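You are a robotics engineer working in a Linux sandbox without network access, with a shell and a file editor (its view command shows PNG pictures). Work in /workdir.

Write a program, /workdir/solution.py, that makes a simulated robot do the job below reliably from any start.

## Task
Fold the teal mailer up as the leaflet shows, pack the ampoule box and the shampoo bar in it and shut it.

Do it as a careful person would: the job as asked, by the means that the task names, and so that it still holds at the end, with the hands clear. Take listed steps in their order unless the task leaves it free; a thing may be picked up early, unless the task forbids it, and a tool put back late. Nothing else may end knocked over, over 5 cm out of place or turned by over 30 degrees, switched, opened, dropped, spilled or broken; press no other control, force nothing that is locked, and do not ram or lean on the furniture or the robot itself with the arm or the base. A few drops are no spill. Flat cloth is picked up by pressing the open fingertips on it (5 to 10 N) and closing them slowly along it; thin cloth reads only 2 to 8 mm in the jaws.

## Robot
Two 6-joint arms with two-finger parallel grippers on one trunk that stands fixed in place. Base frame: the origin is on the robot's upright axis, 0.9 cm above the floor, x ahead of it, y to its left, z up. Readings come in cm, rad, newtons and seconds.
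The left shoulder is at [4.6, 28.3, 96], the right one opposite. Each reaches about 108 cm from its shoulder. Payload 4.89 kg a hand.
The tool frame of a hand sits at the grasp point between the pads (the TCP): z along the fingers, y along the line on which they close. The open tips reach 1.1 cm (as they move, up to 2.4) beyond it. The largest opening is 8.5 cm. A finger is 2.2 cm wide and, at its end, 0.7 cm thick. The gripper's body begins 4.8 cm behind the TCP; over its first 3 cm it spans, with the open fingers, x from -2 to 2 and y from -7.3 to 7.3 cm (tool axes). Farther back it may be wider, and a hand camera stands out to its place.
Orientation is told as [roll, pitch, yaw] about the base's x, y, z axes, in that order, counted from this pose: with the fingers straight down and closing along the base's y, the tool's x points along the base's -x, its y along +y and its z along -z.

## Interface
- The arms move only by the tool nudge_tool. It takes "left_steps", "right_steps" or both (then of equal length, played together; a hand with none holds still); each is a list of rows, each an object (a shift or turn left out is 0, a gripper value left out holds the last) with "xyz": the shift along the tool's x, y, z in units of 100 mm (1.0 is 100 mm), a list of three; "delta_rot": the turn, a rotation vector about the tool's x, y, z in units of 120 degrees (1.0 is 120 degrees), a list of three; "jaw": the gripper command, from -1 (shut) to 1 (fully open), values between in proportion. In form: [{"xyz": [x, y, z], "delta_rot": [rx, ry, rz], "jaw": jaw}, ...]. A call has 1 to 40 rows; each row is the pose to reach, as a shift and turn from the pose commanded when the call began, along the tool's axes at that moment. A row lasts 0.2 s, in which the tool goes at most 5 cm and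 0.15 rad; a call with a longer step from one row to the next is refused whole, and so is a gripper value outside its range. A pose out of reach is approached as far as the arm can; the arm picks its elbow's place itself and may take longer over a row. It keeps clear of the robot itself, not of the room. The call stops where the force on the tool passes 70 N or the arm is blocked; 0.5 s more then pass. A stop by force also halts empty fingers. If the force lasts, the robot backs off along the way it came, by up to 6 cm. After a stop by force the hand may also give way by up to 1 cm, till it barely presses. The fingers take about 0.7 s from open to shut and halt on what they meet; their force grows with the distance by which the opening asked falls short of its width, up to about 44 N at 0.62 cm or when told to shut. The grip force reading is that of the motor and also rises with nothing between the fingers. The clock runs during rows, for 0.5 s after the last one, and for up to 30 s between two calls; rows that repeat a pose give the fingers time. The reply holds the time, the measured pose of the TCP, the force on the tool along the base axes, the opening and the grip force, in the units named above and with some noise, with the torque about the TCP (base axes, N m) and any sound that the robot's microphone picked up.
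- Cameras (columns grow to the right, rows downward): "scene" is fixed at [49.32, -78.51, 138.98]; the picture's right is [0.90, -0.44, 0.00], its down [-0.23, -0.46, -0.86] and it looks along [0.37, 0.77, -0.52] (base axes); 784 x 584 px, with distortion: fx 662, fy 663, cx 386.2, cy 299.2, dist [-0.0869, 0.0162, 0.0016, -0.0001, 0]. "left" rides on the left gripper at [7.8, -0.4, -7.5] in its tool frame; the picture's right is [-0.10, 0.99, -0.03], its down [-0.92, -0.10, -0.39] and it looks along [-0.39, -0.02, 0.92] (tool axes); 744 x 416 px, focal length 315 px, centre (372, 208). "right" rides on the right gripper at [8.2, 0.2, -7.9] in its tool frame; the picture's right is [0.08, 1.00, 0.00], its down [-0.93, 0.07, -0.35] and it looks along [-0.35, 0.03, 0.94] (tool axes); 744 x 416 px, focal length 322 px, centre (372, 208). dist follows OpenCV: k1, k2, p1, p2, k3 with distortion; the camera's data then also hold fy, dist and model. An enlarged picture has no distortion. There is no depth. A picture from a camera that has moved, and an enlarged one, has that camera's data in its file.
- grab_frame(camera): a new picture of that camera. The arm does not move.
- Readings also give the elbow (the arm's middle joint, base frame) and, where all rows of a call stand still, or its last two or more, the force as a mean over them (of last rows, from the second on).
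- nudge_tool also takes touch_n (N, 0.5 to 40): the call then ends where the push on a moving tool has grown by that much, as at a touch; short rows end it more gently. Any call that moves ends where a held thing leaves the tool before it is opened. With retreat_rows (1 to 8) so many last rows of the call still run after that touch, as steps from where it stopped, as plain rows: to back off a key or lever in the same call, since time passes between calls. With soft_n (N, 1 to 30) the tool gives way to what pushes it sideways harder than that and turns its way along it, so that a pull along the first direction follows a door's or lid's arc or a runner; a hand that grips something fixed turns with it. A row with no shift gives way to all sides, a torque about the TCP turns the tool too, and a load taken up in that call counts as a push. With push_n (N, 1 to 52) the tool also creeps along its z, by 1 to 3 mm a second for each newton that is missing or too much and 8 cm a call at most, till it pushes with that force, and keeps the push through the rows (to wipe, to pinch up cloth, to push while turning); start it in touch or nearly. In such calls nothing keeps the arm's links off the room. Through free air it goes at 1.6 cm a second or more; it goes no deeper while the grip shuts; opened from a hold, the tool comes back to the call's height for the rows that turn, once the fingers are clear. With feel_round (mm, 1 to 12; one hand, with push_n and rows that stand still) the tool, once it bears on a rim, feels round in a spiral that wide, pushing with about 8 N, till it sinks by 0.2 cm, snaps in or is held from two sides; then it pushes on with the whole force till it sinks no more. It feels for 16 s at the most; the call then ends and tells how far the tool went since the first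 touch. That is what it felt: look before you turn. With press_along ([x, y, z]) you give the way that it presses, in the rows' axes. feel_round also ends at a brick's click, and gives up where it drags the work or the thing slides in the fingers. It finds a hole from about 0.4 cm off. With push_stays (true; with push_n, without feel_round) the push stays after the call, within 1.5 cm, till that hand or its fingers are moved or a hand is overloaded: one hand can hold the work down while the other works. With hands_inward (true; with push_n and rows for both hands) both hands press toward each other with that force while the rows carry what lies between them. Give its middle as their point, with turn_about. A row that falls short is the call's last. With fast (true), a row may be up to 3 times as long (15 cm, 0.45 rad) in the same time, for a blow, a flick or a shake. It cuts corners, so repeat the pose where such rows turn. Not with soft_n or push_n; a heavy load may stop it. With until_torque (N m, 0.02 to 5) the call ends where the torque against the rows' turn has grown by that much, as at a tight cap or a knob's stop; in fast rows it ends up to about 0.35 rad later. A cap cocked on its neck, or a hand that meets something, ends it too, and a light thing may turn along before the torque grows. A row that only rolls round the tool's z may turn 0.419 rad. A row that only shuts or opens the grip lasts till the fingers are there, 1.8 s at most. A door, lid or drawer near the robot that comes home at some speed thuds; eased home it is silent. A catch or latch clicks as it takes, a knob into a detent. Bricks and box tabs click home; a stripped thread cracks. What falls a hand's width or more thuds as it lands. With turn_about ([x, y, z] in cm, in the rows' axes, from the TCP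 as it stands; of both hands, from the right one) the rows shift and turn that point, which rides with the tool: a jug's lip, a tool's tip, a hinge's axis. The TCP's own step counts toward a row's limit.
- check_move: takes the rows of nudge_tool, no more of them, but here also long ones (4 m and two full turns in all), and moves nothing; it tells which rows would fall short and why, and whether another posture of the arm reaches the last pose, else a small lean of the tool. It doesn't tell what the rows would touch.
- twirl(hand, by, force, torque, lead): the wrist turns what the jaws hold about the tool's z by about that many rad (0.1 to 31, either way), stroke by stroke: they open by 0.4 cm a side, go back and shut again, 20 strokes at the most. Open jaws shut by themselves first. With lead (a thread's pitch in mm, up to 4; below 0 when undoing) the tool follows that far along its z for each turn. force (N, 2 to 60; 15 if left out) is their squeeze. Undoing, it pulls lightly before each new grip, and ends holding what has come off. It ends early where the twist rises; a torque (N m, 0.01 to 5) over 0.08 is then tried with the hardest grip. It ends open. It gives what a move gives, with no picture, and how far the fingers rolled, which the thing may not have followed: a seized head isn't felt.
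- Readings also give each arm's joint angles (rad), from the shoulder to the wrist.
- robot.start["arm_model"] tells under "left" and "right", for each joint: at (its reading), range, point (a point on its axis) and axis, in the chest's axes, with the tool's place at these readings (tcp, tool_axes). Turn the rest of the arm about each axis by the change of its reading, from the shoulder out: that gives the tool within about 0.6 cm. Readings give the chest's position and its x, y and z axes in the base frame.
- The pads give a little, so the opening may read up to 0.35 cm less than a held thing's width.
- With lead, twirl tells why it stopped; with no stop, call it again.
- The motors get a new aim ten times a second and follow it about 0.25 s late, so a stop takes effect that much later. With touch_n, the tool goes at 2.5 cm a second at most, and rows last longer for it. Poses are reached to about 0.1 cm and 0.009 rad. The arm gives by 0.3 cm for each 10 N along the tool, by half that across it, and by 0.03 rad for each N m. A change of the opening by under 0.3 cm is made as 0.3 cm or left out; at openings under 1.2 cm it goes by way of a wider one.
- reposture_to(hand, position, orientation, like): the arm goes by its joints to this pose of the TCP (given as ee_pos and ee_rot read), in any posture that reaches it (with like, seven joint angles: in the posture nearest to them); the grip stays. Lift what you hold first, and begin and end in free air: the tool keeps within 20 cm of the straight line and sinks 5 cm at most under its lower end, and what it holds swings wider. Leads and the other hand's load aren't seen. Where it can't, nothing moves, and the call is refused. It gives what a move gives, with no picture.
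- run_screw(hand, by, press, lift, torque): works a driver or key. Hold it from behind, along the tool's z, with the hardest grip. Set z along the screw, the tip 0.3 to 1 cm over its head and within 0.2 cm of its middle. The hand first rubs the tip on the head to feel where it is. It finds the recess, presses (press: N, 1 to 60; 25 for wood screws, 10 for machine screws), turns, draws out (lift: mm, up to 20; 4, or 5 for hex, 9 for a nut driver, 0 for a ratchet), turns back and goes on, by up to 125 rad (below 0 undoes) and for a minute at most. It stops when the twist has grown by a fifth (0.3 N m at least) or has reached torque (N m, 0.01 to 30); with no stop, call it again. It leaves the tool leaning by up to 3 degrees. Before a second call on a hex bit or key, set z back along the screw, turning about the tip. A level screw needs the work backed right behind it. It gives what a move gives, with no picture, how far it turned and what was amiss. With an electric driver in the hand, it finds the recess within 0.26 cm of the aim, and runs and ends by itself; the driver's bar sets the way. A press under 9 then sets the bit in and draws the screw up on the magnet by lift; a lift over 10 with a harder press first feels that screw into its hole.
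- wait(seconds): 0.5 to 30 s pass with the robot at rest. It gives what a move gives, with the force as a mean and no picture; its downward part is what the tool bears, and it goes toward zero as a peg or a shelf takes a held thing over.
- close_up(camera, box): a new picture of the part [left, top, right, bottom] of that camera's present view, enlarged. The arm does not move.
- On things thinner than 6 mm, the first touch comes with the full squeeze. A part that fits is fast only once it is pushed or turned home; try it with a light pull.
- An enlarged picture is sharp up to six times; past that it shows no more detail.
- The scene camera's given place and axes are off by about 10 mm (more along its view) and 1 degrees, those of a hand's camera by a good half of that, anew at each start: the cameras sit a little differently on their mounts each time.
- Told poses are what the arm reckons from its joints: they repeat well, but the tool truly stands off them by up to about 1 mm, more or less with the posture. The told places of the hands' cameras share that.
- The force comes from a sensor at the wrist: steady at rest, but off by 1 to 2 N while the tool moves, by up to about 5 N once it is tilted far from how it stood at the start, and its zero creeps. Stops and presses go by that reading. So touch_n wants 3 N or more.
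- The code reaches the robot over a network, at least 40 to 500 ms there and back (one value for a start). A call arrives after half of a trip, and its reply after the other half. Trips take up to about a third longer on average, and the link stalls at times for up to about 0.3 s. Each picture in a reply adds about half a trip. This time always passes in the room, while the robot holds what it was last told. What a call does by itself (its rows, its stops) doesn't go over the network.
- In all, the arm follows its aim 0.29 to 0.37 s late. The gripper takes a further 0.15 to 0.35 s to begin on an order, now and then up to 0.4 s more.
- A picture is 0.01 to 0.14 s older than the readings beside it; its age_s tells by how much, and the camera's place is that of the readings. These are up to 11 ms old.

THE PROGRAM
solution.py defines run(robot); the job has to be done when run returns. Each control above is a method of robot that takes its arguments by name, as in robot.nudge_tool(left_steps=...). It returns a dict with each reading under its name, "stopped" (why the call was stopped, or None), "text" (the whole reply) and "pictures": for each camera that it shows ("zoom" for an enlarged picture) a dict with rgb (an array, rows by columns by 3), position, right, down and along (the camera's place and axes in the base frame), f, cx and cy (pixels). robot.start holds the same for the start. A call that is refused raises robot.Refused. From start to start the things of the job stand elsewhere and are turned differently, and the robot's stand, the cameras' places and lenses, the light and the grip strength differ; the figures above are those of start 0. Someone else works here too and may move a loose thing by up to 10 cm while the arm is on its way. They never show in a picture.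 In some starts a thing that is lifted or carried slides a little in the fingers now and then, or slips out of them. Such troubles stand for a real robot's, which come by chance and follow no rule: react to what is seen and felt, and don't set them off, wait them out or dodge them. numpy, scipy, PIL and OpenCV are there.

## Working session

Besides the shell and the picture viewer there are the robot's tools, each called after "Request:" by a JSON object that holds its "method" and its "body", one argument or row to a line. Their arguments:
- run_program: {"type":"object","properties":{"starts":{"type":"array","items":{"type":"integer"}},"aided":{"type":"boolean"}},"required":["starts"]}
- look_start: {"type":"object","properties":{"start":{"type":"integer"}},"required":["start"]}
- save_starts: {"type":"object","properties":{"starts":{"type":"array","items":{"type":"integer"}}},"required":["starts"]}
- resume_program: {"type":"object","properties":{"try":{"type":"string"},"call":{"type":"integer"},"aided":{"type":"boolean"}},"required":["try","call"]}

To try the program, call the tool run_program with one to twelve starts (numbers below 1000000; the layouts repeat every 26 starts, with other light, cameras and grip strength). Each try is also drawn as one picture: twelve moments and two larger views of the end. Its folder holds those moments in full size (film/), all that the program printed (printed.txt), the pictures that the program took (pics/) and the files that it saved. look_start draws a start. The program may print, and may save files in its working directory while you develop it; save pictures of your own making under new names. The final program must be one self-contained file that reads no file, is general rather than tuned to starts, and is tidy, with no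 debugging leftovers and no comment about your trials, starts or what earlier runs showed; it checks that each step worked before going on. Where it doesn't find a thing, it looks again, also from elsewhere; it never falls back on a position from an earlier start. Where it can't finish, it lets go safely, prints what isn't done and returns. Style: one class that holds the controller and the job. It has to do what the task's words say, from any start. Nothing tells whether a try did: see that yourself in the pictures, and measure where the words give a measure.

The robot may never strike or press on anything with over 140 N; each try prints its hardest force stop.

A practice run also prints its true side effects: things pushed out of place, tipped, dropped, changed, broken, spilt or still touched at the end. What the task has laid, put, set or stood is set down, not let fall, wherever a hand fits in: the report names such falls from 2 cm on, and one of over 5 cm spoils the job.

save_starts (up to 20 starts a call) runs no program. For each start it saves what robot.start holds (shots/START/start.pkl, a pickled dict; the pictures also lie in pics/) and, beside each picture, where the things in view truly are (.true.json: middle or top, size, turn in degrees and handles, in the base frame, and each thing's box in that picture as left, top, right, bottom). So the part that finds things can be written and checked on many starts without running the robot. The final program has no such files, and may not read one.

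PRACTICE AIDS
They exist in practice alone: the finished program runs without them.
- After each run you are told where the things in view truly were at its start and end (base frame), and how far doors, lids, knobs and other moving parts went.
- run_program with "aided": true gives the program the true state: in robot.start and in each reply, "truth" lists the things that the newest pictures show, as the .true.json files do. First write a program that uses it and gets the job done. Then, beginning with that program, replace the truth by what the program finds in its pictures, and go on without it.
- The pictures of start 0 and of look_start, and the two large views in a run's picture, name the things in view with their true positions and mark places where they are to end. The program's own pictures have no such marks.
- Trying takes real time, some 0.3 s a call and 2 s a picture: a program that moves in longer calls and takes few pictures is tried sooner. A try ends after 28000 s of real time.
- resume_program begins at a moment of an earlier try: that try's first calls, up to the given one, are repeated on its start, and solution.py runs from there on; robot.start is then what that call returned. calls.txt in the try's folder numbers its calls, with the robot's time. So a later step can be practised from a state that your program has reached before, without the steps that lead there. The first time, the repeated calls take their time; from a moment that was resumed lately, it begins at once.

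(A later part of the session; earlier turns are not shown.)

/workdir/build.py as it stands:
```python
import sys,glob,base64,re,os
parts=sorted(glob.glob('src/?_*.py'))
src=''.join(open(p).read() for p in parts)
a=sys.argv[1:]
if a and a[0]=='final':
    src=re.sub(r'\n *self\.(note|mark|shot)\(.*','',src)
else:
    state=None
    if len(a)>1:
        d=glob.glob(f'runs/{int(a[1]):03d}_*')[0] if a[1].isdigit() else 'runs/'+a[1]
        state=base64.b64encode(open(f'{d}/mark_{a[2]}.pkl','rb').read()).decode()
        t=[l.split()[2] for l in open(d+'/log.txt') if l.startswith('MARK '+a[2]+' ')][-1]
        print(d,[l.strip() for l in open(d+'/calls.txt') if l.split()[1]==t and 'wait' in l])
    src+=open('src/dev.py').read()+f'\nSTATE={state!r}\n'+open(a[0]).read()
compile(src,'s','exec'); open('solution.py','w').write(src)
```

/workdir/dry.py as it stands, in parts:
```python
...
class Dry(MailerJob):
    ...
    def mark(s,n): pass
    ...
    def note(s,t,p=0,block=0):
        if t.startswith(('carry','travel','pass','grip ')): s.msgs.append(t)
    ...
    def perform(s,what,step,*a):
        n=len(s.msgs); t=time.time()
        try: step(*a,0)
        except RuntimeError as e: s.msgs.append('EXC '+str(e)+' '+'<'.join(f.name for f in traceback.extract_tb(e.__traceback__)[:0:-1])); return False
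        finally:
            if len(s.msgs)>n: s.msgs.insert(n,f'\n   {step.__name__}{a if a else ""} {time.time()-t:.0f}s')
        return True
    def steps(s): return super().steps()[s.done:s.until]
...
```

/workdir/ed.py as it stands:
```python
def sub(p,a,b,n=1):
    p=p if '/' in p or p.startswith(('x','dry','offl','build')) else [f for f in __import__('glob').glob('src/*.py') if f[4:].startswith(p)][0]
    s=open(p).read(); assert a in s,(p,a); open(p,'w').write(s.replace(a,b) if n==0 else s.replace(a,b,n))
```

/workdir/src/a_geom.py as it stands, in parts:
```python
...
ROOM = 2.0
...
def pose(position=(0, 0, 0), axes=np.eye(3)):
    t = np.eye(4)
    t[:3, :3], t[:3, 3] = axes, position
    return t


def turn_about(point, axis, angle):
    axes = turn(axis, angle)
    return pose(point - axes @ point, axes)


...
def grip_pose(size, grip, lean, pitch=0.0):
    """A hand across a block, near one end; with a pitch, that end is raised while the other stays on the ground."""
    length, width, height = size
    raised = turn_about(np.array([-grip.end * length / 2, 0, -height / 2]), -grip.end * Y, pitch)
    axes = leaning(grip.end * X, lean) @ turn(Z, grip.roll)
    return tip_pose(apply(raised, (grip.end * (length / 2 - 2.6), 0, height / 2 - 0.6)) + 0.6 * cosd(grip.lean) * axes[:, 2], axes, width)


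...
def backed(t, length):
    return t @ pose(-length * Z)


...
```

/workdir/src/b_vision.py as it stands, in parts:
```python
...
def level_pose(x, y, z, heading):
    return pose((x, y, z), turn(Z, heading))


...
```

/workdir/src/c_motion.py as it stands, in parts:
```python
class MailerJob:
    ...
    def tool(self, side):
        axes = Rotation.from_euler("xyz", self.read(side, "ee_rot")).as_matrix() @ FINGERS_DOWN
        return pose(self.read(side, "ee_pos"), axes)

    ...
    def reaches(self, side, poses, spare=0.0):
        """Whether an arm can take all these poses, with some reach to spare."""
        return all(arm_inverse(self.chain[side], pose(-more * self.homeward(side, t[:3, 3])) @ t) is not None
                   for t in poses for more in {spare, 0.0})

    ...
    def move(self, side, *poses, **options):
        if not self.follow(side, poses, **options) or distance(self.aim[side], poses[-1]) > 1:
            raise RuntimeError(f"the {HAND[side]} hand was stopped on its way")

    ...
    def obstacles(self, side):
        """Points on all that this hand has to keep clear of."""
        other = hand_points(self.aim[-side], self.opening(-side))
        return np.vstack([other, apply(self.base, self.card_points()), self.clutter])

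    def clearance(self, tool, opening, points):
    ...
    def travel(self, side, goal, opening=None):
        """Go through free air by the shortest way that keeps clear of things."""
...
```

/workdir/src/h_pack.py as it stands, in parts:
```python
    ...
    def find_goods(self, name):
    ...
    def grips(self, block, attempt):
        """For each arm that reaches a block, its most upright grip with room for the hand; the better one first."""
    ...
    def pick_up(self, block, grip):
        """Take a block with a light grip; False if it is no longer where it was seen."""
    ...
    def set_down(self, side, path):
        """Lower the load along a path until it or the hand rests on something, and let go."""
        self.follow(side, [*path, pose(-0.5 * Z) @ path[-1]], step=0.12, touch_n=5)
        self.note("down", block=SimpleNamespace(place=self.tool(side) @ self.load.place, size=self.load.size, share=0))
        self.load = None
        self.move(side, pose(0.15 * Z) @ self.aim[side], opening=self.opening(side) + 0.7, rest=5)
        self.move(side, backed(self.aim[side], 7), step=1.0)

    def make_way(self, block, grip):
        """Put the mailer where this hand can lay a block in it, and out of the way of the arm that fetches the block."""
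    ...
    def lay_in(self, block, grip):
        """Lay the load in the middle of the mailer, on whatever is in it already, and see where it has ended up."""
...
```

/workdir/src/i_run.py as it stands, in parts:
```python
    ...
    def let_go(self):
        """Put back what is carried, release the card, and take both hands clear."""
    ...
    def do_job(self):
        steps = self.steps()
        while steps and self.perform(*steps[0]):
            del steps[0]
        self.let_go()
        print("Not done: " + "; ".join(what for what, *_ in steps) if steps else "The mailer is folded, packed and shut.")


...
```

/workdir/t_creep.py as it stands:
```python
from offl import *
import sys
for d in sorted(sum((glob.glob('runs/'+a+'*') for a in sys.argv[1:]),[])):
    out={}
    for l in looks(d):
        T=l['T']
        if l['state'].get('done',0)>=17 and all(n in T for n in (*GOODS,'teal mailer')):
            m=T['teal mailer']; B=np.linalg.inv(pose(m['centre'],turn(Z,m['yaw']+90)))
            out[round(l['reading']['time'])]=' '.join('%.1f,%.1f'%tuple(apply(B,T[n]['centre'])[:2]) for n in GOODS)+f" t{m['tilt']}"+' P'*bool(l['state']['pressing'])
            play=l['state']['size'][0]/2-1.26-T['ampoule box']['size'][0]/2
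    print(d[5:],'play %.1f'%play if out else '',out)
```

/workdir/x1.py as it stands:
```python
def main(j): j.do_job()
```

Request:
{"method": "resume_program", "body": {
  "try": "051_start37",
  "call": 394,
  "aided": true
}}

```text
start 37: the program ran to its end; ended at 1234 s after 231 calls; force stops 0; side effects: order box left side is still touched; order box left roll is still touched; picture: runs/056_start37/film.png
truly, at the start (base frame, cm): teal mailer middle [73.1, 8.4, 78.9], turned -75.0 degrees; ampoule box middle [88.5, -35.1, 80.2], turned -61.0 degrees; teal mailer inside top [73.4, 8.5, 79.0], turned -75.0 degrees; shampoo bar middle [77.8, -37.5, 80.7], turned -38.0 degrees; teal mailer left front ear middle [62.0, 17.6, 78.9], turned to -0.0 degrees (shut 90.0, open 0.0); teal mailer front wall middle [65.0, 6.2, 78.9], turned to -0.0 degrees (shut 90.0, open 0.0); teal mailer left outer wall middle [69.7, 20.9, 78.9], turned to -0.0 degrees (shut 90.0, open 0.0); teal mailer left wall top middle [68.8, 24.3, 78.9], turned to 0.0 degrees (shut 90.0, open 0.0); kit board middle [79.4, -29.1, 79.1], turned -57.0 degrees; teal mailer left inner wall middle [67.9, 27.7, 78.9], turned to 0.0 degrees (shut 90.0, open 0.0); rubber stamp middle [91.6, -48.0, 82.6], turned -93.0 degrees; teal mailer left back ear middle [78.0, 21.8, 78.9], turned to 0.0 degrees (shut 90.0, open 0.0); teal mailer right front ear middle [68.1, -5.1, 78.9], turned to -0.0 degrees (shut 90.0, open 0.0); block of goods-in forms middle [87.7, -62.5, 79.2], turned -108.0 degrees; teal mailer back wall middle [81.2, 10.6, 78.9], turned to -0.0 degrees (shut 90.0, open 0.0); teal mailer right outer wall middle [76.4, -4.2, 78.9], turned to -0.0 degrees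 (shut 90.0, open 0.0)
truly, at the end (base frame, cm): teal mailer middle [74.0, 6.7, 78.9], turned -92.0 degrees; ampoule box middle [72.9, 4.6, 80.0], turned -90.0 degrees; teal mailer inside top [74.4, 6.6, 79.0], turned -92.0 degrees; shampoo bar middle [72.5, 3.1, 82.1], turned 91.0 degrees; teal mailer left wall top middle [74.3, 16.0, 85.3], turned to 93.4 degrees (shut 90.0, open 0.0); teal mailer left outer wall middle [74.3, 16.4, 82.1], turned to 90.4 degrees (shut 90.0, open 0.0); teal mailer left front ear middle [71.4, 16.2, 82.0], turned to 90.0 degrees (shut 90.0, open 0.0); teal mailer left inner wall middle [74.3, 15.7, 82.1], turned to 85.9 degrees (shut 90.0, open 0.0); teal mailer left back ear middle [77.2, 16.0, 82.0], turned to 90.0 degrees (shut 90.0, open 0.0); teal mailer left lid wing middle [80.1, 15.0, 90.8], turned to 91.4 degrees (shut 90.0, open 0.0); teal mailer front wall middle [68.8, 6.8, 82.0], turned to 89.7 degrees (shut 90.0, open 0.0); teal mailer back wall middle [79.2, 6.5, 82.1], turned to 89.5 degrees (shut 90.0, open 0.0); teal mailer lid middle [81.8, 6.4, 89.6], turned to -30.5 degrees (shut 90.0, open 0.0); teal mailer tuck flap middle [82.7, 6.4, 96.2], turned to 67.2 degrees (shut 90.0, open 0.0); teal mailer right wall top middle [73.7, -2.8, 85.3], turned to 93.5 degrees (shut 90.0, open 0.0); teal mailer right lid wing middle [79.5, -2.1, 90.8], turned to 91.1 degrees (shut 90.0, open 0.0)
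truly, parts that move: teal mailer left front ear turns from 90 (shut) to 0 (open) degrees: -0 at the start, -0 to 91.1 on the way, 90 at the end; teal mailer front wall turns from 90 (shut) to 0 (open) degrees: -0 at the start, -0 to 89.7 on the way, 89.7 at the end; teal mailer left outer wall turns from 90 (shut) to 0 (open) degrees: -0 at the start, -0 to 90.4 on the way, 90.4 at the end; teal mailer left wall top turns from 90 (shut) to 0 (open) degrees: 0 at the start, 0 to 93.5 on the way, 93.4 at the end; teal mailer left inner wall turns from 90 (shut) to 0 (open) degrees: 0 at the start, 0 to 85.9 on the way, 85.9 at the end; teal mailer left back ear turns from 90 (shut) to 0 (open) degrees: 0 at the start, 0 to 91.1 on the way, 90 at the end; teal mailer right front ear turns from 90 (shut) to 0 (open) degrees: -0 at the start, -0 to 91.1 on the way, 89.5 at the end; teal mailer back wall turns from 90 (shut) to 0 (open) degrees: -0 at the start, -0 to 89.9 on the way, 89.5 at the end
The mailer is folded, packed and shut.
```

```bash
cd /workdir && grep -E "HOLD|TROUBLE|NOT YET" runs/056_*/log.txt | cut -c1-200 | head -c 3000
```

```text
HOLD -1 -0.1 0 0.1 -0.0 z78.9 t0 [89.6, 90.4] -> 0.1 -0.0 z78.9 t0 [89.6, 90.4] [-3.2 -4.5 34.4]
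HOLD 1 -0.1 0 -0.7 -1.8 z78.9 t0 [89.6, 89.6] -> -0.7 -1.8 z78.9 t0 [89.6, 89.6] [-5.1 -1.1 35.4]
HOLD -1 -0.1 12 0.8 0.5 z78.9 t0 [89.6, 90.4] -> 0.9 0.6 z78.9 t0 [89.6, 90.4] [-5.5 -9.1 33.2]
HOLD 1 -0.1 12 -0.4 -1.5 z78.9 t0 [90.4, 89.6] -> -0.4 -1.6 z78.9 t0 [90.4, 89.6] [-4.4  3.8 33.5]
HOLD -1 -0.1 22 0.2 -0.4 z78.9 t0 [89.6, 90.4] -> 0.2 -0.5 z78.9 t0 [89.6, 90.4] [ -5.6 -11.4  32.7]
HOLD 1 -0.1 22 -1.3 -2.8 z78.9 t0 [90.4, 89.6] -> -1.3 -2.7 z78.9 t0 [90.4, 89.6] [-3.9  9.4 32.6]
HOLD -1 0.3 12 -0.3 -1.0 z78.9 t0 [89.6, 90.4] -> -0.3 -0.9 z78.9 t0 [89.6, 90.4] [-5.5 -8.1 33.2]
HOLD 1 0.3 12 -2.0 -3.7 z78.9 t0 [90.4, 89.6] -> -2.1 -3.7 z78.9 t0 [90.4, 89.6] [-3.7  3.7 34. ]
```

```bash
cd /workdir && python3 - <<'EOF'
from ed import sub
sub('c_','''        start, points = self.tool(side), self.obstacles(side)
''','''        if self.pressing == side:
            self.move(side, pose(1.5 * Z) @ self.aim[side], step=0.4)
        start, points = self.tool(side), self.obstacles(side)
''')
sub('c_','''min(spare_first, spare_last, -ROOM * (first is start and self.pressing == side))''','''min(spare_first, spare_last)''')
EOF
cat > x2.py <<'EOF'
def main(j):
    b=j.find_goods('ampoule box'); g=j.grips(b,0)[0]; j.make_way(b,g); assert j.pick_up(b,g)
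    lp=j.laying_path; dx=j.size[1]/2-b.size[1]/2-1.75
    j.laying_path=lambda *a:[t if i<2 else pose(-dx*X)@t for i,t in enumerate(lp(*a))]
    j.lay_in(b,g); del j.laying_path; j.mark('drop1')
    j.perform(*j.steps()[0])
    b=j.find_goods('shampoo bar'); g=j.grips(b,0)[0]; assert j.pick_up(b,g)
    opts=[]
    for ang,y,h,way in itertools.product((88,84,80),range(-12,-64,-4),range(0,360,15),(1,-1)):
        place=j.bench@level_pose(3.5,y,b.size[2]/2,h)
        goal=place@turn_about(np.array([0,way*b.size[1]/2,-b.size[2]/2]),X,-ang*way)@grip_pose(b.size,g,g.lean)
        if goal[0,2]>.7 and j.reaches(g.side,[pose(5*Z)@goal,goal,backed(goal,7)]) and j.clearance(pose(.5*Z)@goal,5,j.obstacles(g.side))>.3: opts.append(goal)
    j.note('opts %d'%len(opts))
    try:
        j.travel(g.side,pose(5*Z)@opts[0]); j.set_down(g.side,[opts[0]]); j.note('stood',1)
    except (RuntimeError,IndexError) as e: j.note('staging '+str(e)); j.let_go()
    j.mark('drop2')
    j.do_job()
EOF
python3 build.py x2.py 051_start37 flap
```

```text
runs/051_start37 ['394 801.4 s wait']
```

Request:
{"method": "resume_program", "body": {
  "try": "051_start37",
  "call": 394,
  "aided": true
}}

```text
start 37: the program crashed; ended at 834 s after 19 calls; force stops 0; side effects: ampoule box was let fall 3 cm into its place; picture: runs/057_start37/film.png
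truly, at the start (base frame, cm): teal mailer middle [73.1, 8.4, 78.9], turned -75.0 degrees; ampoule box middle [88.5, -35.1, 80.2], turned -61.0 degrees; teal mailer inside top [73.4, 8.5, 79.0], turned -75.0 degrees; shampoo bar middle [77.8, -37.5, 80.7], turned -38.0 degrees; teal mailer left front ear middle [62.0, 17.6, 78.9], turned to -0.0 degrees (shut 90.0, open 0.0); teal mailer front wall middle [65.0, 6.2, 78.9], turned to -0.0 degrees (shut 90.0, open 0.0); teal mailer left outer wall middle [69.7, 20.9, 78.9], turned to -0.0 degrees (shut 90.0, open 0.0); teal mailer left wall top middle [68.8, 24.3, 78.9], turned to 0.0 degrees (shut 90.0, open 0.0); kit board middle [79.4, -29.1, 79.1], turned -57.0 degrees; teal mailer left inner wall middle [67.9, 27.7, 78.9], turned to 0.0 degrees (shut 90.0, open 0.0); rubber stamp middle [91.6, -48.0, 82.6], turned -93.0 degrees; teal mailer left back ear middle [78.0, 21.8, 78.9], turned to 0.0 degrees (shut 90.0, open 0.0); teal mailer right front ear middle [68.1, -5.1, 78.9], turned to -0.0 degrees (shut 90.0, open 0.0); block of goods-in forms middle [87.7, -62.5, 79.2], turned -108.0 degrees; teal mailer back wall middle [81.2, 10.6, 78.9], turned to -0.0 degrees (shut 90.0, open 0.0); teal mailer right outer wall middle [76.4, -4.2, 78.9], turned to -0.0 degrees (shut 90.0, open 0.0)
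truly, at the end (base frame, cm): teal mailer middle [70.5, 7.8, 78.9], turned -88.0 degrees; ampoule box middle [89.0, -36.1, 80.1], turned -61.0 degrees; teal mailer inside top [70.9, 7.8, 79.0], turned -88.0 degrees; shampoo bar middle [77.8, -37.5, 80.7], turned -38.0 degrees; rubber stamp middle [91.6, -48.0, 82.6], turned -93.0 degrees; kit board middle [79.4, -29.1, 79.1], turned -57.0 degrees; teal mailer left wall top middle [70.2, 17.2, 85.3], turned to 93.5 degrees (shut 90.0, open 0.0); teal mailer left lid wing middle [76.1, 16.4, 90.7], turned to 93.1 degrees (shut 90.0, open 0.0); leaflet middle [108.8, -32.2, 92.0], turned -88.0 degrees; teal mailer left outer wall middle [70.2, 17.6, 82.1], turned to 89.6 degrees (shut 90.0, open 0.0); teal mailer left inner wall middle [70.2, 16.8, 82.1], turned to 85.9 degrees (shut 90.0, open 0.0); block of goods-in forms middle [87.7, -62.5, 79.2], turned -108.0 degrees; teal mailer tuck flap middle [79.1, 8.0, 96.0], turned to 71.6 degrees (shut 90.0, open 0.0); teal mailer lid middle [78.3, 8.0, 89.6], turned to -31.5 degrees (shut 90.0, open 0.0); teal mailer front wall middle [65.3, 7.6, 82.0], turned to 89.5 degrees (shut 90.0, open 0.0); teal mailer back wall middle [75.7, 7.9, 82.1], turned to 89.9 degrees (shut 90.0, open 0.0)
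truly, parts that move: teal mailer left front ear turns from 90 (shut) to 0 (open) degrees: -0 at the start, -0 to 89.5 on the way, 89.5 at the end; teal mailer front wall turns from 90 (shut) to 0 (open) degrees: -0 at the start, -0 to 89.5 on the way, 89.5 at the end; teal mailer left outer wall turns from 90 (shut) to 0 (open) degrees: -0 at the start, -0 to 89.6 on the way, 89.6 at the end; teal mailer left wall top turns from 90 (shut) to 0 (open) degrees: 0 at the start, 0 to 93.5 on the way, 93.5 at the end; teal mailer left inner wall turns from 90 (shut) to 0 (open) degrees: 0 at the start, 0 to 85.9 on the way, 85.9 at the end; teal mailer left back ear turns from 90 (shut) to 0 (open) degrees: 0 at the start, 0 to 89.5 on the way, 89.5 at the end; teal mailer right front ear turns from 90 (shut) to 0 (open) degrees: -0 at the start, -0 to 89.5 on the way, 89.5 at the end; teal mailer back wall turns from 90 (shut) to 0 (open) degrees: -0 at the start, -0 to 89.9 on the way, 89.9 at the end
Traceback (most recent call last):
  File "solution.py", line 1967, in run
    def run(robot): main(Dev(robot,STATE))
                    ~~~~^^^^^^^^^^^^^^^^^^
  File "solution.py", line 1971, in main
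    b=j.find_goods('ampoule box'); g=j.grips(b,0)[0]; j.make_way(b,g); assert j.pick_up(b,g)
                                                                              ~~~~~~~~~^^^^^
  File "solution.py", line 1732, in pick_up
    self.move(side, pose(2 * Z) @ goal, pose(2 * Z) @ backed(goal, 6), step=1.0)
    ~~~~~~~~~^^^^^^^^^^^^^^^^^^^^^^^^^^^^^^^^^^^^^^^^^^^^^^^^^^^^^^^^^^^^^^^^^^^
  File "solution.py", line 743, in move
    raise RuntimeError(f"the {HAND[side]} hand was stopped on its way")
RuntimeError: the right hand was stopped on its way
```

```bash
cd /workdir && ./lg2 057 150 | grep -v -E " wedge| grip " | sed -E 's/ true\[[^]]*\]//' | head -c 3000; python3 t_creep.py 057
```

```text
## runs/057_start37
815 measured sh1.00 [10.12 3.84 1.93] off[ .04 -.02 -.04] yaw-.9 tilt6(5) inbox[ 17. -43.3 1.3] Li=86(90)
823 before sh0.83 [10.12 3.84 1.93] off[ .11 -. -.04] yaw-.5 tilt6(5) inbox[ 17. -43.3 1.3] 
832 gripped 3.84 17 
 NOTE 833.5 ['stopped in row 7 (right hand): the held thing left the tool; the commanded pose is now the measured one']
057_start37  {}
```

```bash
cd /workdir && ls && wc -l src/*.py && cat build.py | head -c 4000
```

```text
build.py
dry.py
ed.py
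hm
kin.py
lg
lg2
lib0.py
lk.py
log.txt
mont.py
offl.py
old
pics
pk.py
runs
shots
sm
solution.py
src
start0
t2.py
t3.py
t4.py
t5.py
t_b.py
t_cl.py
t_creep.py
t_find.py
t_ik.py
t_item.py
t_look.py
t_map.py
t_wedge.py
tools.py
view
x1.py
x2.py
zm
   327 src/a_geom.py
   326 src/b_vision.py
   229 src/c_motion.py
   242 src/d_sight.py
    74 src/dev.py
   273 src/e_walls.py
    88 src/f_sides.py
   115 src/g_lid.py
   232 src/h_pack.py
    61 src/i_run.py
  1967 total
import sys,glob,base64,re,os
parts=sorted(glob.glob('src/?_*.py'))
src=''.join(open(p).read() for p in parts)
a=sys.argv[1:]
if a and a[0]=='final':
    src=re.sub(r'\n *self\.(note|mark|shot)\(.*','',src)
else:
    state=None
    if len(a)>1:
        d=glob.glob(f'runs/{int(a[1]):03d}_*')[0] if a[1].isdigit() else 'runs/'+a[1]
        state=base64.b64encode(open(f'{d}/mark_{a[2]}.pkl','rb').read()).decode()
        t=[l.split()[2] for l in open(d+'/log.txt') if l.startswith('MARK '+a[2]+' ')][-1]
        print(d,[l.strip() for l in open(d+'/calls.txt') if l.split()[1]==t and 'wait' in l])
    src+=open('src/dev.py').read()+f'\nSTATE={state!r}\n'+open(a[0]).read()
compile(src,'s','exec'); open('solution.py','w').write(src)
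```

```bash
cd /workdir && cat src/h_pack.py | head -c 29000
```

```text
    # ------------------------------------------------------------ finding the goods

    def close_view(self, view, point):
        """An enlarged view of what lies within ten cm of a point."""
        whole = np.array(view.rgb.shape[1::-1])
        half = whole * min(0.5, 10 * view.focal[1] / whole[1] / abs((point - view.frame[:3, 3]) @ view.frame[:3, 2]))
        middle = np.clip(project(view, point), half, whole - half)
        box = np.int32([middle - half, middle + half]).ravel().tolist()
        return self.view(view.camera, self.robot.close_up(camera=view.camera, box=box)["pictures"]["zoom"])

    def sightings(self, name):
        """Each thing on the bench that looks like this one, with the hands looking from ever new places."""
        colour, size = GOODS[name]
        for side, along in ((None, 0), (RIGHT, -30), (LEFT, 0), (RIGHT, -60), (LEFT, 30)):
            if side:
                self.step_back(-side)
                self.aim_camera(side, self.base[:3, 3] + self.bench[:3, :3] @ (4, along, 0), 42)
            for view in map(self.view, CAMERAS):
                for pixel in blobs((colour(view.tint) > 0) & (view.hidden == 0), 12):
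                    spot = on_level(view, pixel, self.bench[2, 3] + 1.7)
                    if self.depth(spot) > -2 and min(self.span(arm, spot) for arm in HAND) < 112:
                        block = find_block(self.close_view(view, spot), colour, size, spot)
                        self.note("sight %s %s %.2f" % (view.camera, spot.round(), block.share))
                        if block.share > 0.6:
                            yield block

    def give_way(self, side, block):
        """Take a hand out of the other one's way to a block."""
        if side * (block.place - self.base)[:3, 3] @ self.bench[:3, 1] > self.size[0] / 2:
            self.park(side)
        else:
            self.step_back(side)

    def measure(self, side, block, range_):
        """Fit a block to two views of a hand's camera, and note the coloured things that stand around it."""
        middle = block.place[:3, 3]
        across = np.cross(Z, self.homeward(side, middle))
        cells = middle + np.mgrid[-14:15, -14:15, -1:7].reshape(3, -1).T
        closes, coloured = [], True
        self.give_way(-side, block)
        for way in (-side, side):
            view = self.view_from(side, middle + 7 * way * across, range_)
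            closes.append(self.close_view(view, middle))
            tint = sample(view.tint, project(view, cells))
            coloured &= np.array([brown(tint), green(tint)]).reshape(2, -1, 8) > 0
        cells = cells[(coloured & coloured[..., :2].any(axis=-1, keepdims=True)).any(axis=0).ravel()]
        block = fit_block(closes, block, np.r_[2, 2, 1, 5, 5, 15, 0.06 * block.size])
        block.neighbours = cells[block_gap(block.place, block.size * (1, 1, 9), cells) > 1.2]
        self.note("measured", block=block)
        return block

    def find_goods(self, name):
        for block in self.sightings(name):
            side = min(HAND, key=lambda arm: self.span(arm, block.place[:3, 3]) + 6 * arm)
            near_mailer = distance(block.place, self.base) < 18
            block = self.measure(side, block, 38 if near_mailer or side == LEFT else 27)
            if block.share > 0.55:
                return block
        return None

    def shows_inside(self, name):
        """Whether a thing's colour shows in the mailer, however the thing may lie."""
        self.step_back(RIGHT)
        self.overlook(LEFT)
        view = self.view("left")
        inside = silhouette(view, self.outlines(self.base)[:1]) > 0
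        return (GOODS[name][0](view.tint)[::2, ::2] > 0)[inside].sum() > 0.03 * inside.sum()

    def offset(self, block):
        return apply(np.linalg.inv(self.base), block.place[:3, 3])

    def lies_inside(self, block):
        """Whether a block is in the mailer, clear of the lid, its flap and its wings; the first one has to bear the second."""
        length, width, height = self.size
        x, y, z = apply(np.linalg.inv(self.base), np.vstack(block_faces(block.place, block.size))).T
        clear = (x > 0.5 - width / 2) & (x < width / 2 + 0.5) & (np.abs(y) < length / 2 - 1.1) & (z < height - 0.2)
        return bool(clear.all() and (self.packed or abs(x.mean()) < 1.2))

    # ------------------------------------------------------------ packing

    def grips(self, block, attempt):
        """For each arm that reaches a block, its most upright grip with room for the hand; the better one first."""
        size, opening = block.size, block.size[1] + 2
        tall = self.clutter[self.clutter[:, 2] > self.bench[2, 3] + LOW_THINGS + 0.5]
        tall = tall[block_gap(block.place, size * (1, 1, 9), tall) > 3]
        points = np.vstack([tall, block.neighbours, apply(self.base, self.card_points())])
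        rated = []
        for side, end, roll, lean in itertools.product(HAND, (1, -1), (0, 180), range(0 if self.packed else 10, 46, 5)):
            grip = SimpleNamespace(side=side, end=end, roll=roll, lean=lean)
            goal = block.place @ grip_pose(size, grip, lean)
            if self.reaches(side, [goal, backed(goal, 6), pose(2 * Z) @ goal, pose(2 * Z) @ backed(goal, 6)], 0.7):
                room = min(self.clearance(t, opening, points) for t in (pose(0.3 * Z) @ goal, backed(goal, 3)))
                rated.append((lean + 8 * side + roll / 30 - 40 * min(room, 1.0) + 3 * attempt * end * (-1) ** attempt, grip))
        if not rated:
            raise RuntimeError("it lies out of reach")
        best = {}
        for rating, grip in sorted(rated, key=lambda pair: pair[0]):
            self.note("grip %.0f %s" % (rating, list(vars(grip).values()))) if grip.side not in best else 0
            best.setdefault(grip.side, grip)
        return list(best.values())

    def laying_path(self, size, grip):
        """Poses in the mailer's frame from above it until a block's low end lands, and on until the block lies flat."""
        ground = CARD / 2 + sum(self.packed.values())
        heading = 90 * grip.side * grip.end + grip.roll
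        arc = [level_pose(0.1, 0, ground + size[2] / 2, heading) @ grip_pose(size, grip, 0, pitch) for pitch in sweep(grip.lean, 0, 2)]
        over_rim = self.size[2] + 2.5 - ground
        return [pose(over_rim * Z - 2.5 * X) @ arc[0], pose((over_rim - 3.5) * Z - X) @ arc[0], pose(1.8 * Z) @ arc[0], *arc]

    def pick_up(self, block, grip):
        """Take a block with a light grip; False if it is no longer where it was seen."""
        side, width = grip.side, block.size[1]
        hold = grip_pose(block.size, grip, grip.lean)
        self.give_way(-side, block)
        self.travel(side, block.place @ backed(hold, 6), opening=width + 2)
        block = fit_block([self.view(HAND[side])], block, (1, 1, 0, 0, 0, 10, 0, 0, 0))
        self.note("before", block=block)
        if block.share < 0.65:
            return False
        goal = block.place @ hold
        if not self.follow(side, [backed(goal, 4), goal], step=0.4, touch_n=6):
            raise RuntimeError("the fingers met something on their way down")
        for opening in np.arange(width + 0.3, width - 1.2, -0.32):
            self.grip(side, opening)
            if self.read(side, "grasp_force") > 10:
                break
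        else:
            raise RuntimeError("it isn't between the fingers")
        self.note("gripped %.2f %.0f" % (self.opening(side), self.read(side, "grasp_force")))
        self.load = SimpleNamespace(side=side, place=np.linalg.inv(hold), size=block.size, taken_at=goal)
        self.move(side, pose(2 * Z) @ goal, pose(2 * Z) @ backed(goal, 6), step=1.0)
        return True

    def set_down(self, side, path):
        """Lower the load along a path until it or the hand rests on something, and let go."""
        self.follow(side, [*path, pose(-0.5 * Z) @ path[-1]], step=0.12, touch_n=5)
        self.note("down", block=SimpleNamespace(place=self.tool(side) @ self.load.place, size=self.load.size, share=0))
        self.load = None
        self.move(side, pose(0.15 * Z) @ self.aim[side], opening=self.opening(side) + 0.7, rest=5)
        self.move(side, backed(self.aim[side], 7), step=1.0)

    def make_way(self, block, grip):
        """Put the mailer where this hand can lay a block in it, and out of the way of the arm that fetches the block."""
        chain, path = self.chain[grip.side], self.laying_path(block.size, grip)
        goal = block.place @ grip_pose(block.size, grip, grip.lean)
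        arm = cKDTree(arm_spine(chain, arm_inverse(chain, goal)))

        def margin(card):
            return min(arm.query(card)[0].min() - 6, hand_gap(goal, block.size[1] + 2, card).min() - 1)

        self.clutter = np.vstack([self.clutter, *(panel_points(face, 1.0) for face in block_faces(block.place, block.size))])
        return self.arrange({grip.side: [path[0], path[-1]]}, self.footprint(), margin=margin)

    def lay_in(self, block, grip):
        """Lay the load in the middle of the mailer, on whatever is in it already, and see where it has ended up."""
        side, path = grip.side, self.laying_path(block.size, grip)
        self.approach(side, path[0])
        self.work(side, *path[:3], step=1.0)
        self.set_down(side, self.base @ np.array(path[3:]))
        self.work(side, path[0])
        self.look(side)
        block.place = self.base @ path[-1] @ np.linalg.inv(grip_pose(block.size, grip, 0))
        return self.measure(side, block, 38)

    def pass_on(self, block, grip):
        """Move a block to a free part of the bench where the other hand can take it."""
        side, hold = grip.side, grip_pose(block.size, grip, grip.lean)
        points = np.vstack([self.clutter, block.neighbours, apply(self.base, self.card_points())])
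        middle, heading = block.place[:3, 3], np.degrees(np.arctan2(block.place[1, 0], block.place[0, 0]))
        for x, y, angle in sorted(np.mgrid[-24:11:2, -30:31:2, -40:41:20].reshape(3, -1).T, key=lambda shift: np.linalg.norm(shift * (1, 1, 0.1))):
            place = level_pose(middle[0] + x, middle[1] + y, self.bench[2, 3] + block.size[2] / 2, heading + angle)
            others = [place @ grip_pose(block.size, SimpleNamespace(end=end, roll=0, lean=10), 10) for end in (1, -1)]
            if (self.depth(place[:3, 3]) > 8 and self.reaches(side, [place @ hold, pose(8 * Z) @ place @ hold], 1)
                    and block_gap(place, block.size, points).min() > 3 and self.clearance(pose(Z) @ place @ hold, 5.0, points) > 1
                    and any(self.reaches(-side, [t], 3) and self.clearance(pose(Z) @ t, 7.0, points) > 1.3 for t in others)):
                self.note("pass on %d %d %d" % (x, y, angle))
                if self.pick_up(block, grip):
                    self.travel(side, pose(3 * Z) @ place @ hold)
                    self.set_down(side, [place @ hold])
                return
        raise RuntimeError("neither hand can bring it to the mailer")

    def lay_flat(self, block, grip):
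        """Tip a block that stands on its side over, the way that has more room."""
        side, (_, width, height) = grip.side, block.size
        hold, points = grip_pose(block.size, grip, grip.lean), np.vstack([block.neighbours, apply(self.base, self.card_points())])
        goals = [block.place @ turn_about(np.array([0, way * width / 2, -height / 2]), X, -50 * way) @ hold for way in (1, -1)]
        goals = [goal for goal in goals if self.reaches(side, [goal, backed(goal, 7)], 1) and self.clearance(goal, 3.0, points) > 0.5]
        if not goals:
            raise RuntimeError("it stands on its side, with no room to tip it over")
        goal = max(goals, key=lambda goal: self.clearance(backed(goal, 7), 3.0, self.obstacles(side)) + min(self.depth(goal[:3, 3]), 6))
        if self.pick_up(block, grip):
            self.travel(side, pose(4 * Z) @ goal)
            self.set_down(side, [goal])

    def slide_to_middle(self, block):
        """Draw a block in the mailer away from the walls, with the finger tips on its top."""
        top = self.offset(block) + block.size[2] / 2 * Z
        side, above = LEFT if top[1] > 0 else RIGHT, tip_pose(top + Z, leaning(-X, 0))
        self.prepare(side, [above, backed(above, 8)], *self.rim_hold(-side), inside=self.footprint())
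        self.travel(side, self.base @ backed(above, 8), opening=0.0)
        self.work(side, above, step=1.0)
        if self.touch(side, -2 * Z):
            self.follow(side, [self.shifted(side, top * (-1, -1, 0))], step=0.2, push_n=5)
        self.move(side, backed(self.aim[side], 9))

    def fetch(self, block, attempt):
        """Bring a block nearer to being packed; returns it as it was last seen."""
        grips = self.grips(block, attempt)
        if block.size[2] > block.size[1]:
            self.lay_flat(block, grips[0])
        elif (grip := next((grip for grip in grips if self.make_way(block, grip)), None)) is None:
            self.pass_on(block, grips[0])
        elif self.pick_up(block, grip):
            return self.lay_in(block, grip)
        return block

    def pack(self, name, attempt):
        block = self.find_goods(name)
        if block is None:
            if not self.shows_inside(name):
                raise RuntimeError(f"the {name} isn't in sight")
            self.packed[name] = GOODS[name][1][2]
            return True
        if (np.abs(self.offset(block)[1::-1]) > self.size[:2] / 2).any():
            block = self.fetch(block, attempt)
        elif not self.lies_inside(block):
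            self.slide_to_middle(block)
        if block.share > 0.4 and self.lies_inside(block):
            self.packed[name] = block.size[2]
        return name in self.packed
```

```bash
cd /workdir && cat src/i_run.py src/x1.py src/x2.py 2>/dev/null | head -c 12000; ls x1.py x2.py 2>/dev/null
```

```text
    # ------------------------------------------------------------ the whole job

    def steps(self):
        """The leaflet's steps in their order: what is done, the method, and its arguments."""
        walls = "back", "front"
        return [("find the flat mailer", self.survey),
                ("lift an ear as a handle", self.raise_handle),
                ("raise the front wall", self.raise_front),
                ("raise the back wall", self.raise_back),
                *[(f"turn in the {HAND[side]} {wall} ear", self.turn_ear, wall, side) for side in HAND for wall in walls],
                *[(f"square the {wall} wall", self.square_wall, wall, RIGHT) for wall in walls[::-1]],
                *[(f"fold and lock the {HAND[side]} side wall", self.fold_side, side) for side in (RIGHT, LEFT)],
                *[(f"fold the lid's {HAND[side]} wing", self.fold_wing, side) for side in HAND],
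                ("crease the tuck flap", self.crease_flap, LEFT),
                *[(f"pack the {name}", self.pack, name) for name in GOODS],
                ("shut the lid", self.shut_lid, LEFT)]

    def let_go(self):
        """Put back what is carried, release the card, and take both hands clear."""
        load = self.load
        with contextlib.suppress(*self.troubles):
            if load and self.read(load.side, "grasp_force") > 6:
                self.travel(load.side, pose(2 * Z) @ load.taken_at)
                self.set_down(load.side, [load.taken_at])
        self.load = None
        for side in sorted(HAND, key=lambda side: side == self.pressing) if self.base is not None else ():
            with contextlib.suppress(*self.troubles):
                if 0.1 < self.opening(side) < 2:
                    self.grip(side, 3.0)
                self.step_back(side)

    def perform(self, what, step, *arguments):
        """Try a step until its own check says that it has worked."""
        upset = False
        for attempt in range(ATTEMPTS):
            try:
                if upset and self.base is not None:
                    self.look(LEFT)
                upset = False
                if step(*arguments, attempt % 5):
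                    self.mark(what)
                    return True
                self.note("== NOT YET " + what)
            except self.troubles as trouble:
                self.note("== TROUBLE " + what, 1)
                print(f"Trying to {what}: {trouble}")
                upset = True
                self.let_go()
        return False

    def do_job(self):
        steps = self.steps()
        while steps and self.perform(*steps[0]):
            del steps[0]
        self.let_go()
        print("Not done: " + "; ".join(what for what, *_ in steps) if steps else "The mailer is folded, packed and shut.")


def run(robot):
    MailerJob(robot).do_job()
x1.py
x2.py
```

```bash
cd /workdir && cat x1.py x2.py src/dev.py | head -c 12000
```

```text
def main(j): j.do_job()
def main(j):
    b=j.find_goods('ampoule box'); g=j.grips(b,0)[0]; j.make_way(b,g); assert j.pick_up(b,g)
    lp=j.laying_path; dx=j.size[1]/2-b.size[1]/2-1.75
    j.laying_path=lambda *a:[t if i<2 else pose(-dx*X)@t for i,t in enumerate(lp(*a))]
    j.lay_in(b,g); del j.laying_path; j.mark('drop1')
    j.perform(*j.steps()[0])
    b=j.find_goods('shampoo bar'); g=j.grips(b,0)[0]; assert j.pick_up(b,g)
    opts=[]
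    for ang,y,h,way in itertools.product((88,84,80),range(-12,-64,-4),range(0,360,15),(1,-1)):
        place=j.bench@level_pose(3.5,y,b.size[2]/2,h)
        goal=place@turn_about(np.array([0,way*b.size[1]/2,-b.size[2]/2]),X,-ang*way)@grip_pose(b.size,g,g.lean)
        if goal[0,2]>.7 and j.reaches(g.side,[pose(5*Z)@goal,goal,backed(goal,7)]) and j.clearance(pose(.5*Z)@goal,5,j.obstacles(g.side))>.3: opts.append(goal)
    j.note('opts %d'%len(opts))
    try:
        j.travel(g.side,pose(5*Z)@opts[0]); j.set_down(g.side,[opts[0]]); j.note('stood',1)
    except (RuntimeError,IndexError) as e: j.note('staging '+str(e)); j.let_go()
    j.mark('drop2')
    j.do_job()

# ======================= development harness
import sys, pickle, time, base64, copy, traceback
_log=open('log.txt','w'); _looks=open('looks.pkl','wb')
def log(*a): print(*a,file=_log,flush=True)
NAMES={'front wall':'front','back wall':'back','lid':'lid','tuck flap':'flap'}
for _s,_n in HAND.items():
    for _a,_b in (('front ear','front ear'),('back ear','back ear'),('outer wall','outer'),('wall top','top'),('inner wall','inner'),('lid wing','wing')):
        NAMES[f'{_n} {_a}']=(_b,_s)
def short(k): return k if isinstance(k,str) else ('L' if k[1]>0 else 'R')+''.join(w[0] for w in k[0].split())
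STAGES='survey handle front back lbe lfe rbe ears sqf square rside lside lwing wings flap ampoule shampoo shut'.split()
class Spy:
    def __init__(s,r):
        s.r=r; s.Refused=r.Refused; s.start=dict(r.start); s.T={}; s.fresh=[]; s.up(r.start)
    def up(s,r):
        if 'truth' in r:
            s.fresh=[t['name'].replace('teal mailer ','') for t in r['truth']]
            for n,t in zip(s.fresh,r['truth']): s.T[n]=t
    def __getattr__(s,name):
        def f(**kw):
            r=getattr(s.r,name)(**kw); s.up(r)
            if name in('grab_frame','close_up'):
                c=kw['camera']; j=s.job
                pickle.dump(dict(camera=c,zoom=name=='close_up',picture={k:v for k,v in r['pictures']['zoom' if name=='close_up' else c].items() if k!='rgb'},reading={k:v for k,v in j.reading.items() if k not in('pictures','text','truth','arm_model')},
                                 T={n:s.T[n] for n in s.fresh},state=j.state()),_looks); _looks.flush(); j.npic+=1
            if name in('nudge_tool','reposture_to','wait'):
                extra=[l[:150] for l in r['text'].split('\n') if not l.startswith(('time','stops so far','left_','right_','chest','left joints','right joints')) and 'changed by as much' not in l and ('left the tool' not in l or s.job.load)]
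                if extra: log('  NOTE',r['time'],extra)
            return r
        return f
class Dev(MailerJob):
    def __init__(s,robot,state=None):
        spy=Spy(robot); spy.job=s
        st=pickle.loads(base64.b64decode(state)) if state else {}
        if st:
            spy.T={**st.pop('_T'),**spy.T}; s.robot=spy; s.reading=spy.start; s.__dict__.update({'locked':{},'clicks':0,'load':None,'packed':{},**st}); s.panels=blank_panels(*s.size)
            if 'stage' in st and 'done' not in st: s.done=STAGES.index(s.stage)+1
            if 'locked' not in st:
                for d in HAND:
                    if s.folds.get(('outer',d),0)>80: s.locked.update({(n,d):90 for n in ("outer", "top", "inner", "front ear", "back ear")},front=88.5,back=88.5)
                s.folds.update(s.locked)
        else: super().__init__(spy); s.scam={k:v for k,v in robot.start['pictures']['scene'].items() if k!='rgb'}
        s.npic=0; s.shown={}; s.troubles=RuntimeError,robot.Refused
    def state(s): return {k:v for k,v in s.__dict__.items() if k not in('robot','reading','panels','matches','views','troubles','until') and not callable(v)}
    def mark(s,name):
        if ' ' in name:
            s.done=getattr(s,'done',0)+1; name=STAGES[s.done-1]; s.note('== '+name)
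            if name=='survey' and s.robot.T: log(s.size.round(2),s.robot.T['teal mailer']['size'])
        s.reading=s.robot.wait(seconds=.5)
        pickle.dump({**s.state(),'_T':s.robot.T},open(f'mark_{name}.pkl','wb')); log('MARK',name,s.reading['time'])
    def shot(s,size=42,at=None):
        cam=s.scam; P=s.base[:3,3]+[0,0,6] if at is None else at
        d=P-cam['position']; z=d@cam['along']; u=cam['cx']+cam['f']*(d@cam['right'])/z; v=cam['cy']+cam['f']*(d@cam['down'])/z; k=cam['f']*size/z/2
        u=np.clip(u,k,784-k); v=np.clip(v,.75*k,584-.75*k)
        s.robot.close_up(camera='scene',box=[int(max(0,u-k)),int(max(0,v-.75*k)),int(min(784,u+k)),int(min(584,v+.75*k))])
    def note(s,tag,pic=0,block=None):
        if block:
            tag+=f" sh{block.share:.2f} {block.size.round(2)}"
            t=s.robot.T.get('ampoule box' if block.size[0]>9.7 else 'shampoo bar')
            if t: tag+=f" {'' if t['name'] in s.robot.fresh else '~'}true{t['size']} off{apply(np.linalg.inv(block.place),t['centre']).round(2)} yaw{(np.degrees(np.arctan2(block.place[1,0],block.place[0,0]))-t['yaw']+90)%180-90:.1f} tilt{t['tilt']}({np.degrees(np.arccos(min(1,block.place[2,2]))):.0f}) inbox{apply(np.linalg.inv(s.base),t['centre']).round(1)}"
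        if 'TROUBLE' in tag: e=sys.exc_info()[1]; tag+=f': {e} '+'<'.join(f.name for f in traceback.extract_tb(e.__traceback__)[:0:-1])
        if s.base is None: return log(tag)
        if pic: s.shot()
        T=s.robot.T; r=s.reading; txt=f"{r['time']:.0f} #{s.npic} {tag} "+' '.join(f"{h[0].upper()}{np.round(r[h+'_force']).astype(int).tolist()}o{r[h+'_opening']:.1f}".replace(' ','') for h in('left','right') if np.linalg.norm(r[h+'_force'])>3.5)
        if 'teal mailer' in T:
            m=T['teal mailer']; e=-apply(np.linalg.inv(s.base),m['centre']); h=(np.degrees(np.arctan2(s.base[1,0],s.base[0,0]))-m['yaw']-90+180)%360-180
            txt+=f" |{'' if 'teal mailer' in s.robot.fresh else '~'} e({e[0]:.2f},{e[1]:.2f},{e[2]:.2f},{h:.1f})"+(f" tilt{m['tilt']}" if m['tilt'] else '')
            for n,k in NAMES.items():
                if n in s.robot.fresh:
                    v=(T[n]['now'],s.folds.get(k,0)); o=s.shown.get(n,(0,0))
                    if max(abs(v[0]-o[0]),abs(v[1]-o[1]))>1.4: txt+=f" {short(k)}={v[0]:.0f}"+(f"({v[1]:.0f})" if abs(v[1]-o[1])>.01 else ''); s.shown[n]=v
        log(txt)
    def steps(s): return super().steps()[getattr(s,'done',0):getattr(s,'until',99)]
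def run(robot): main(Dev(robot,STATE))
```

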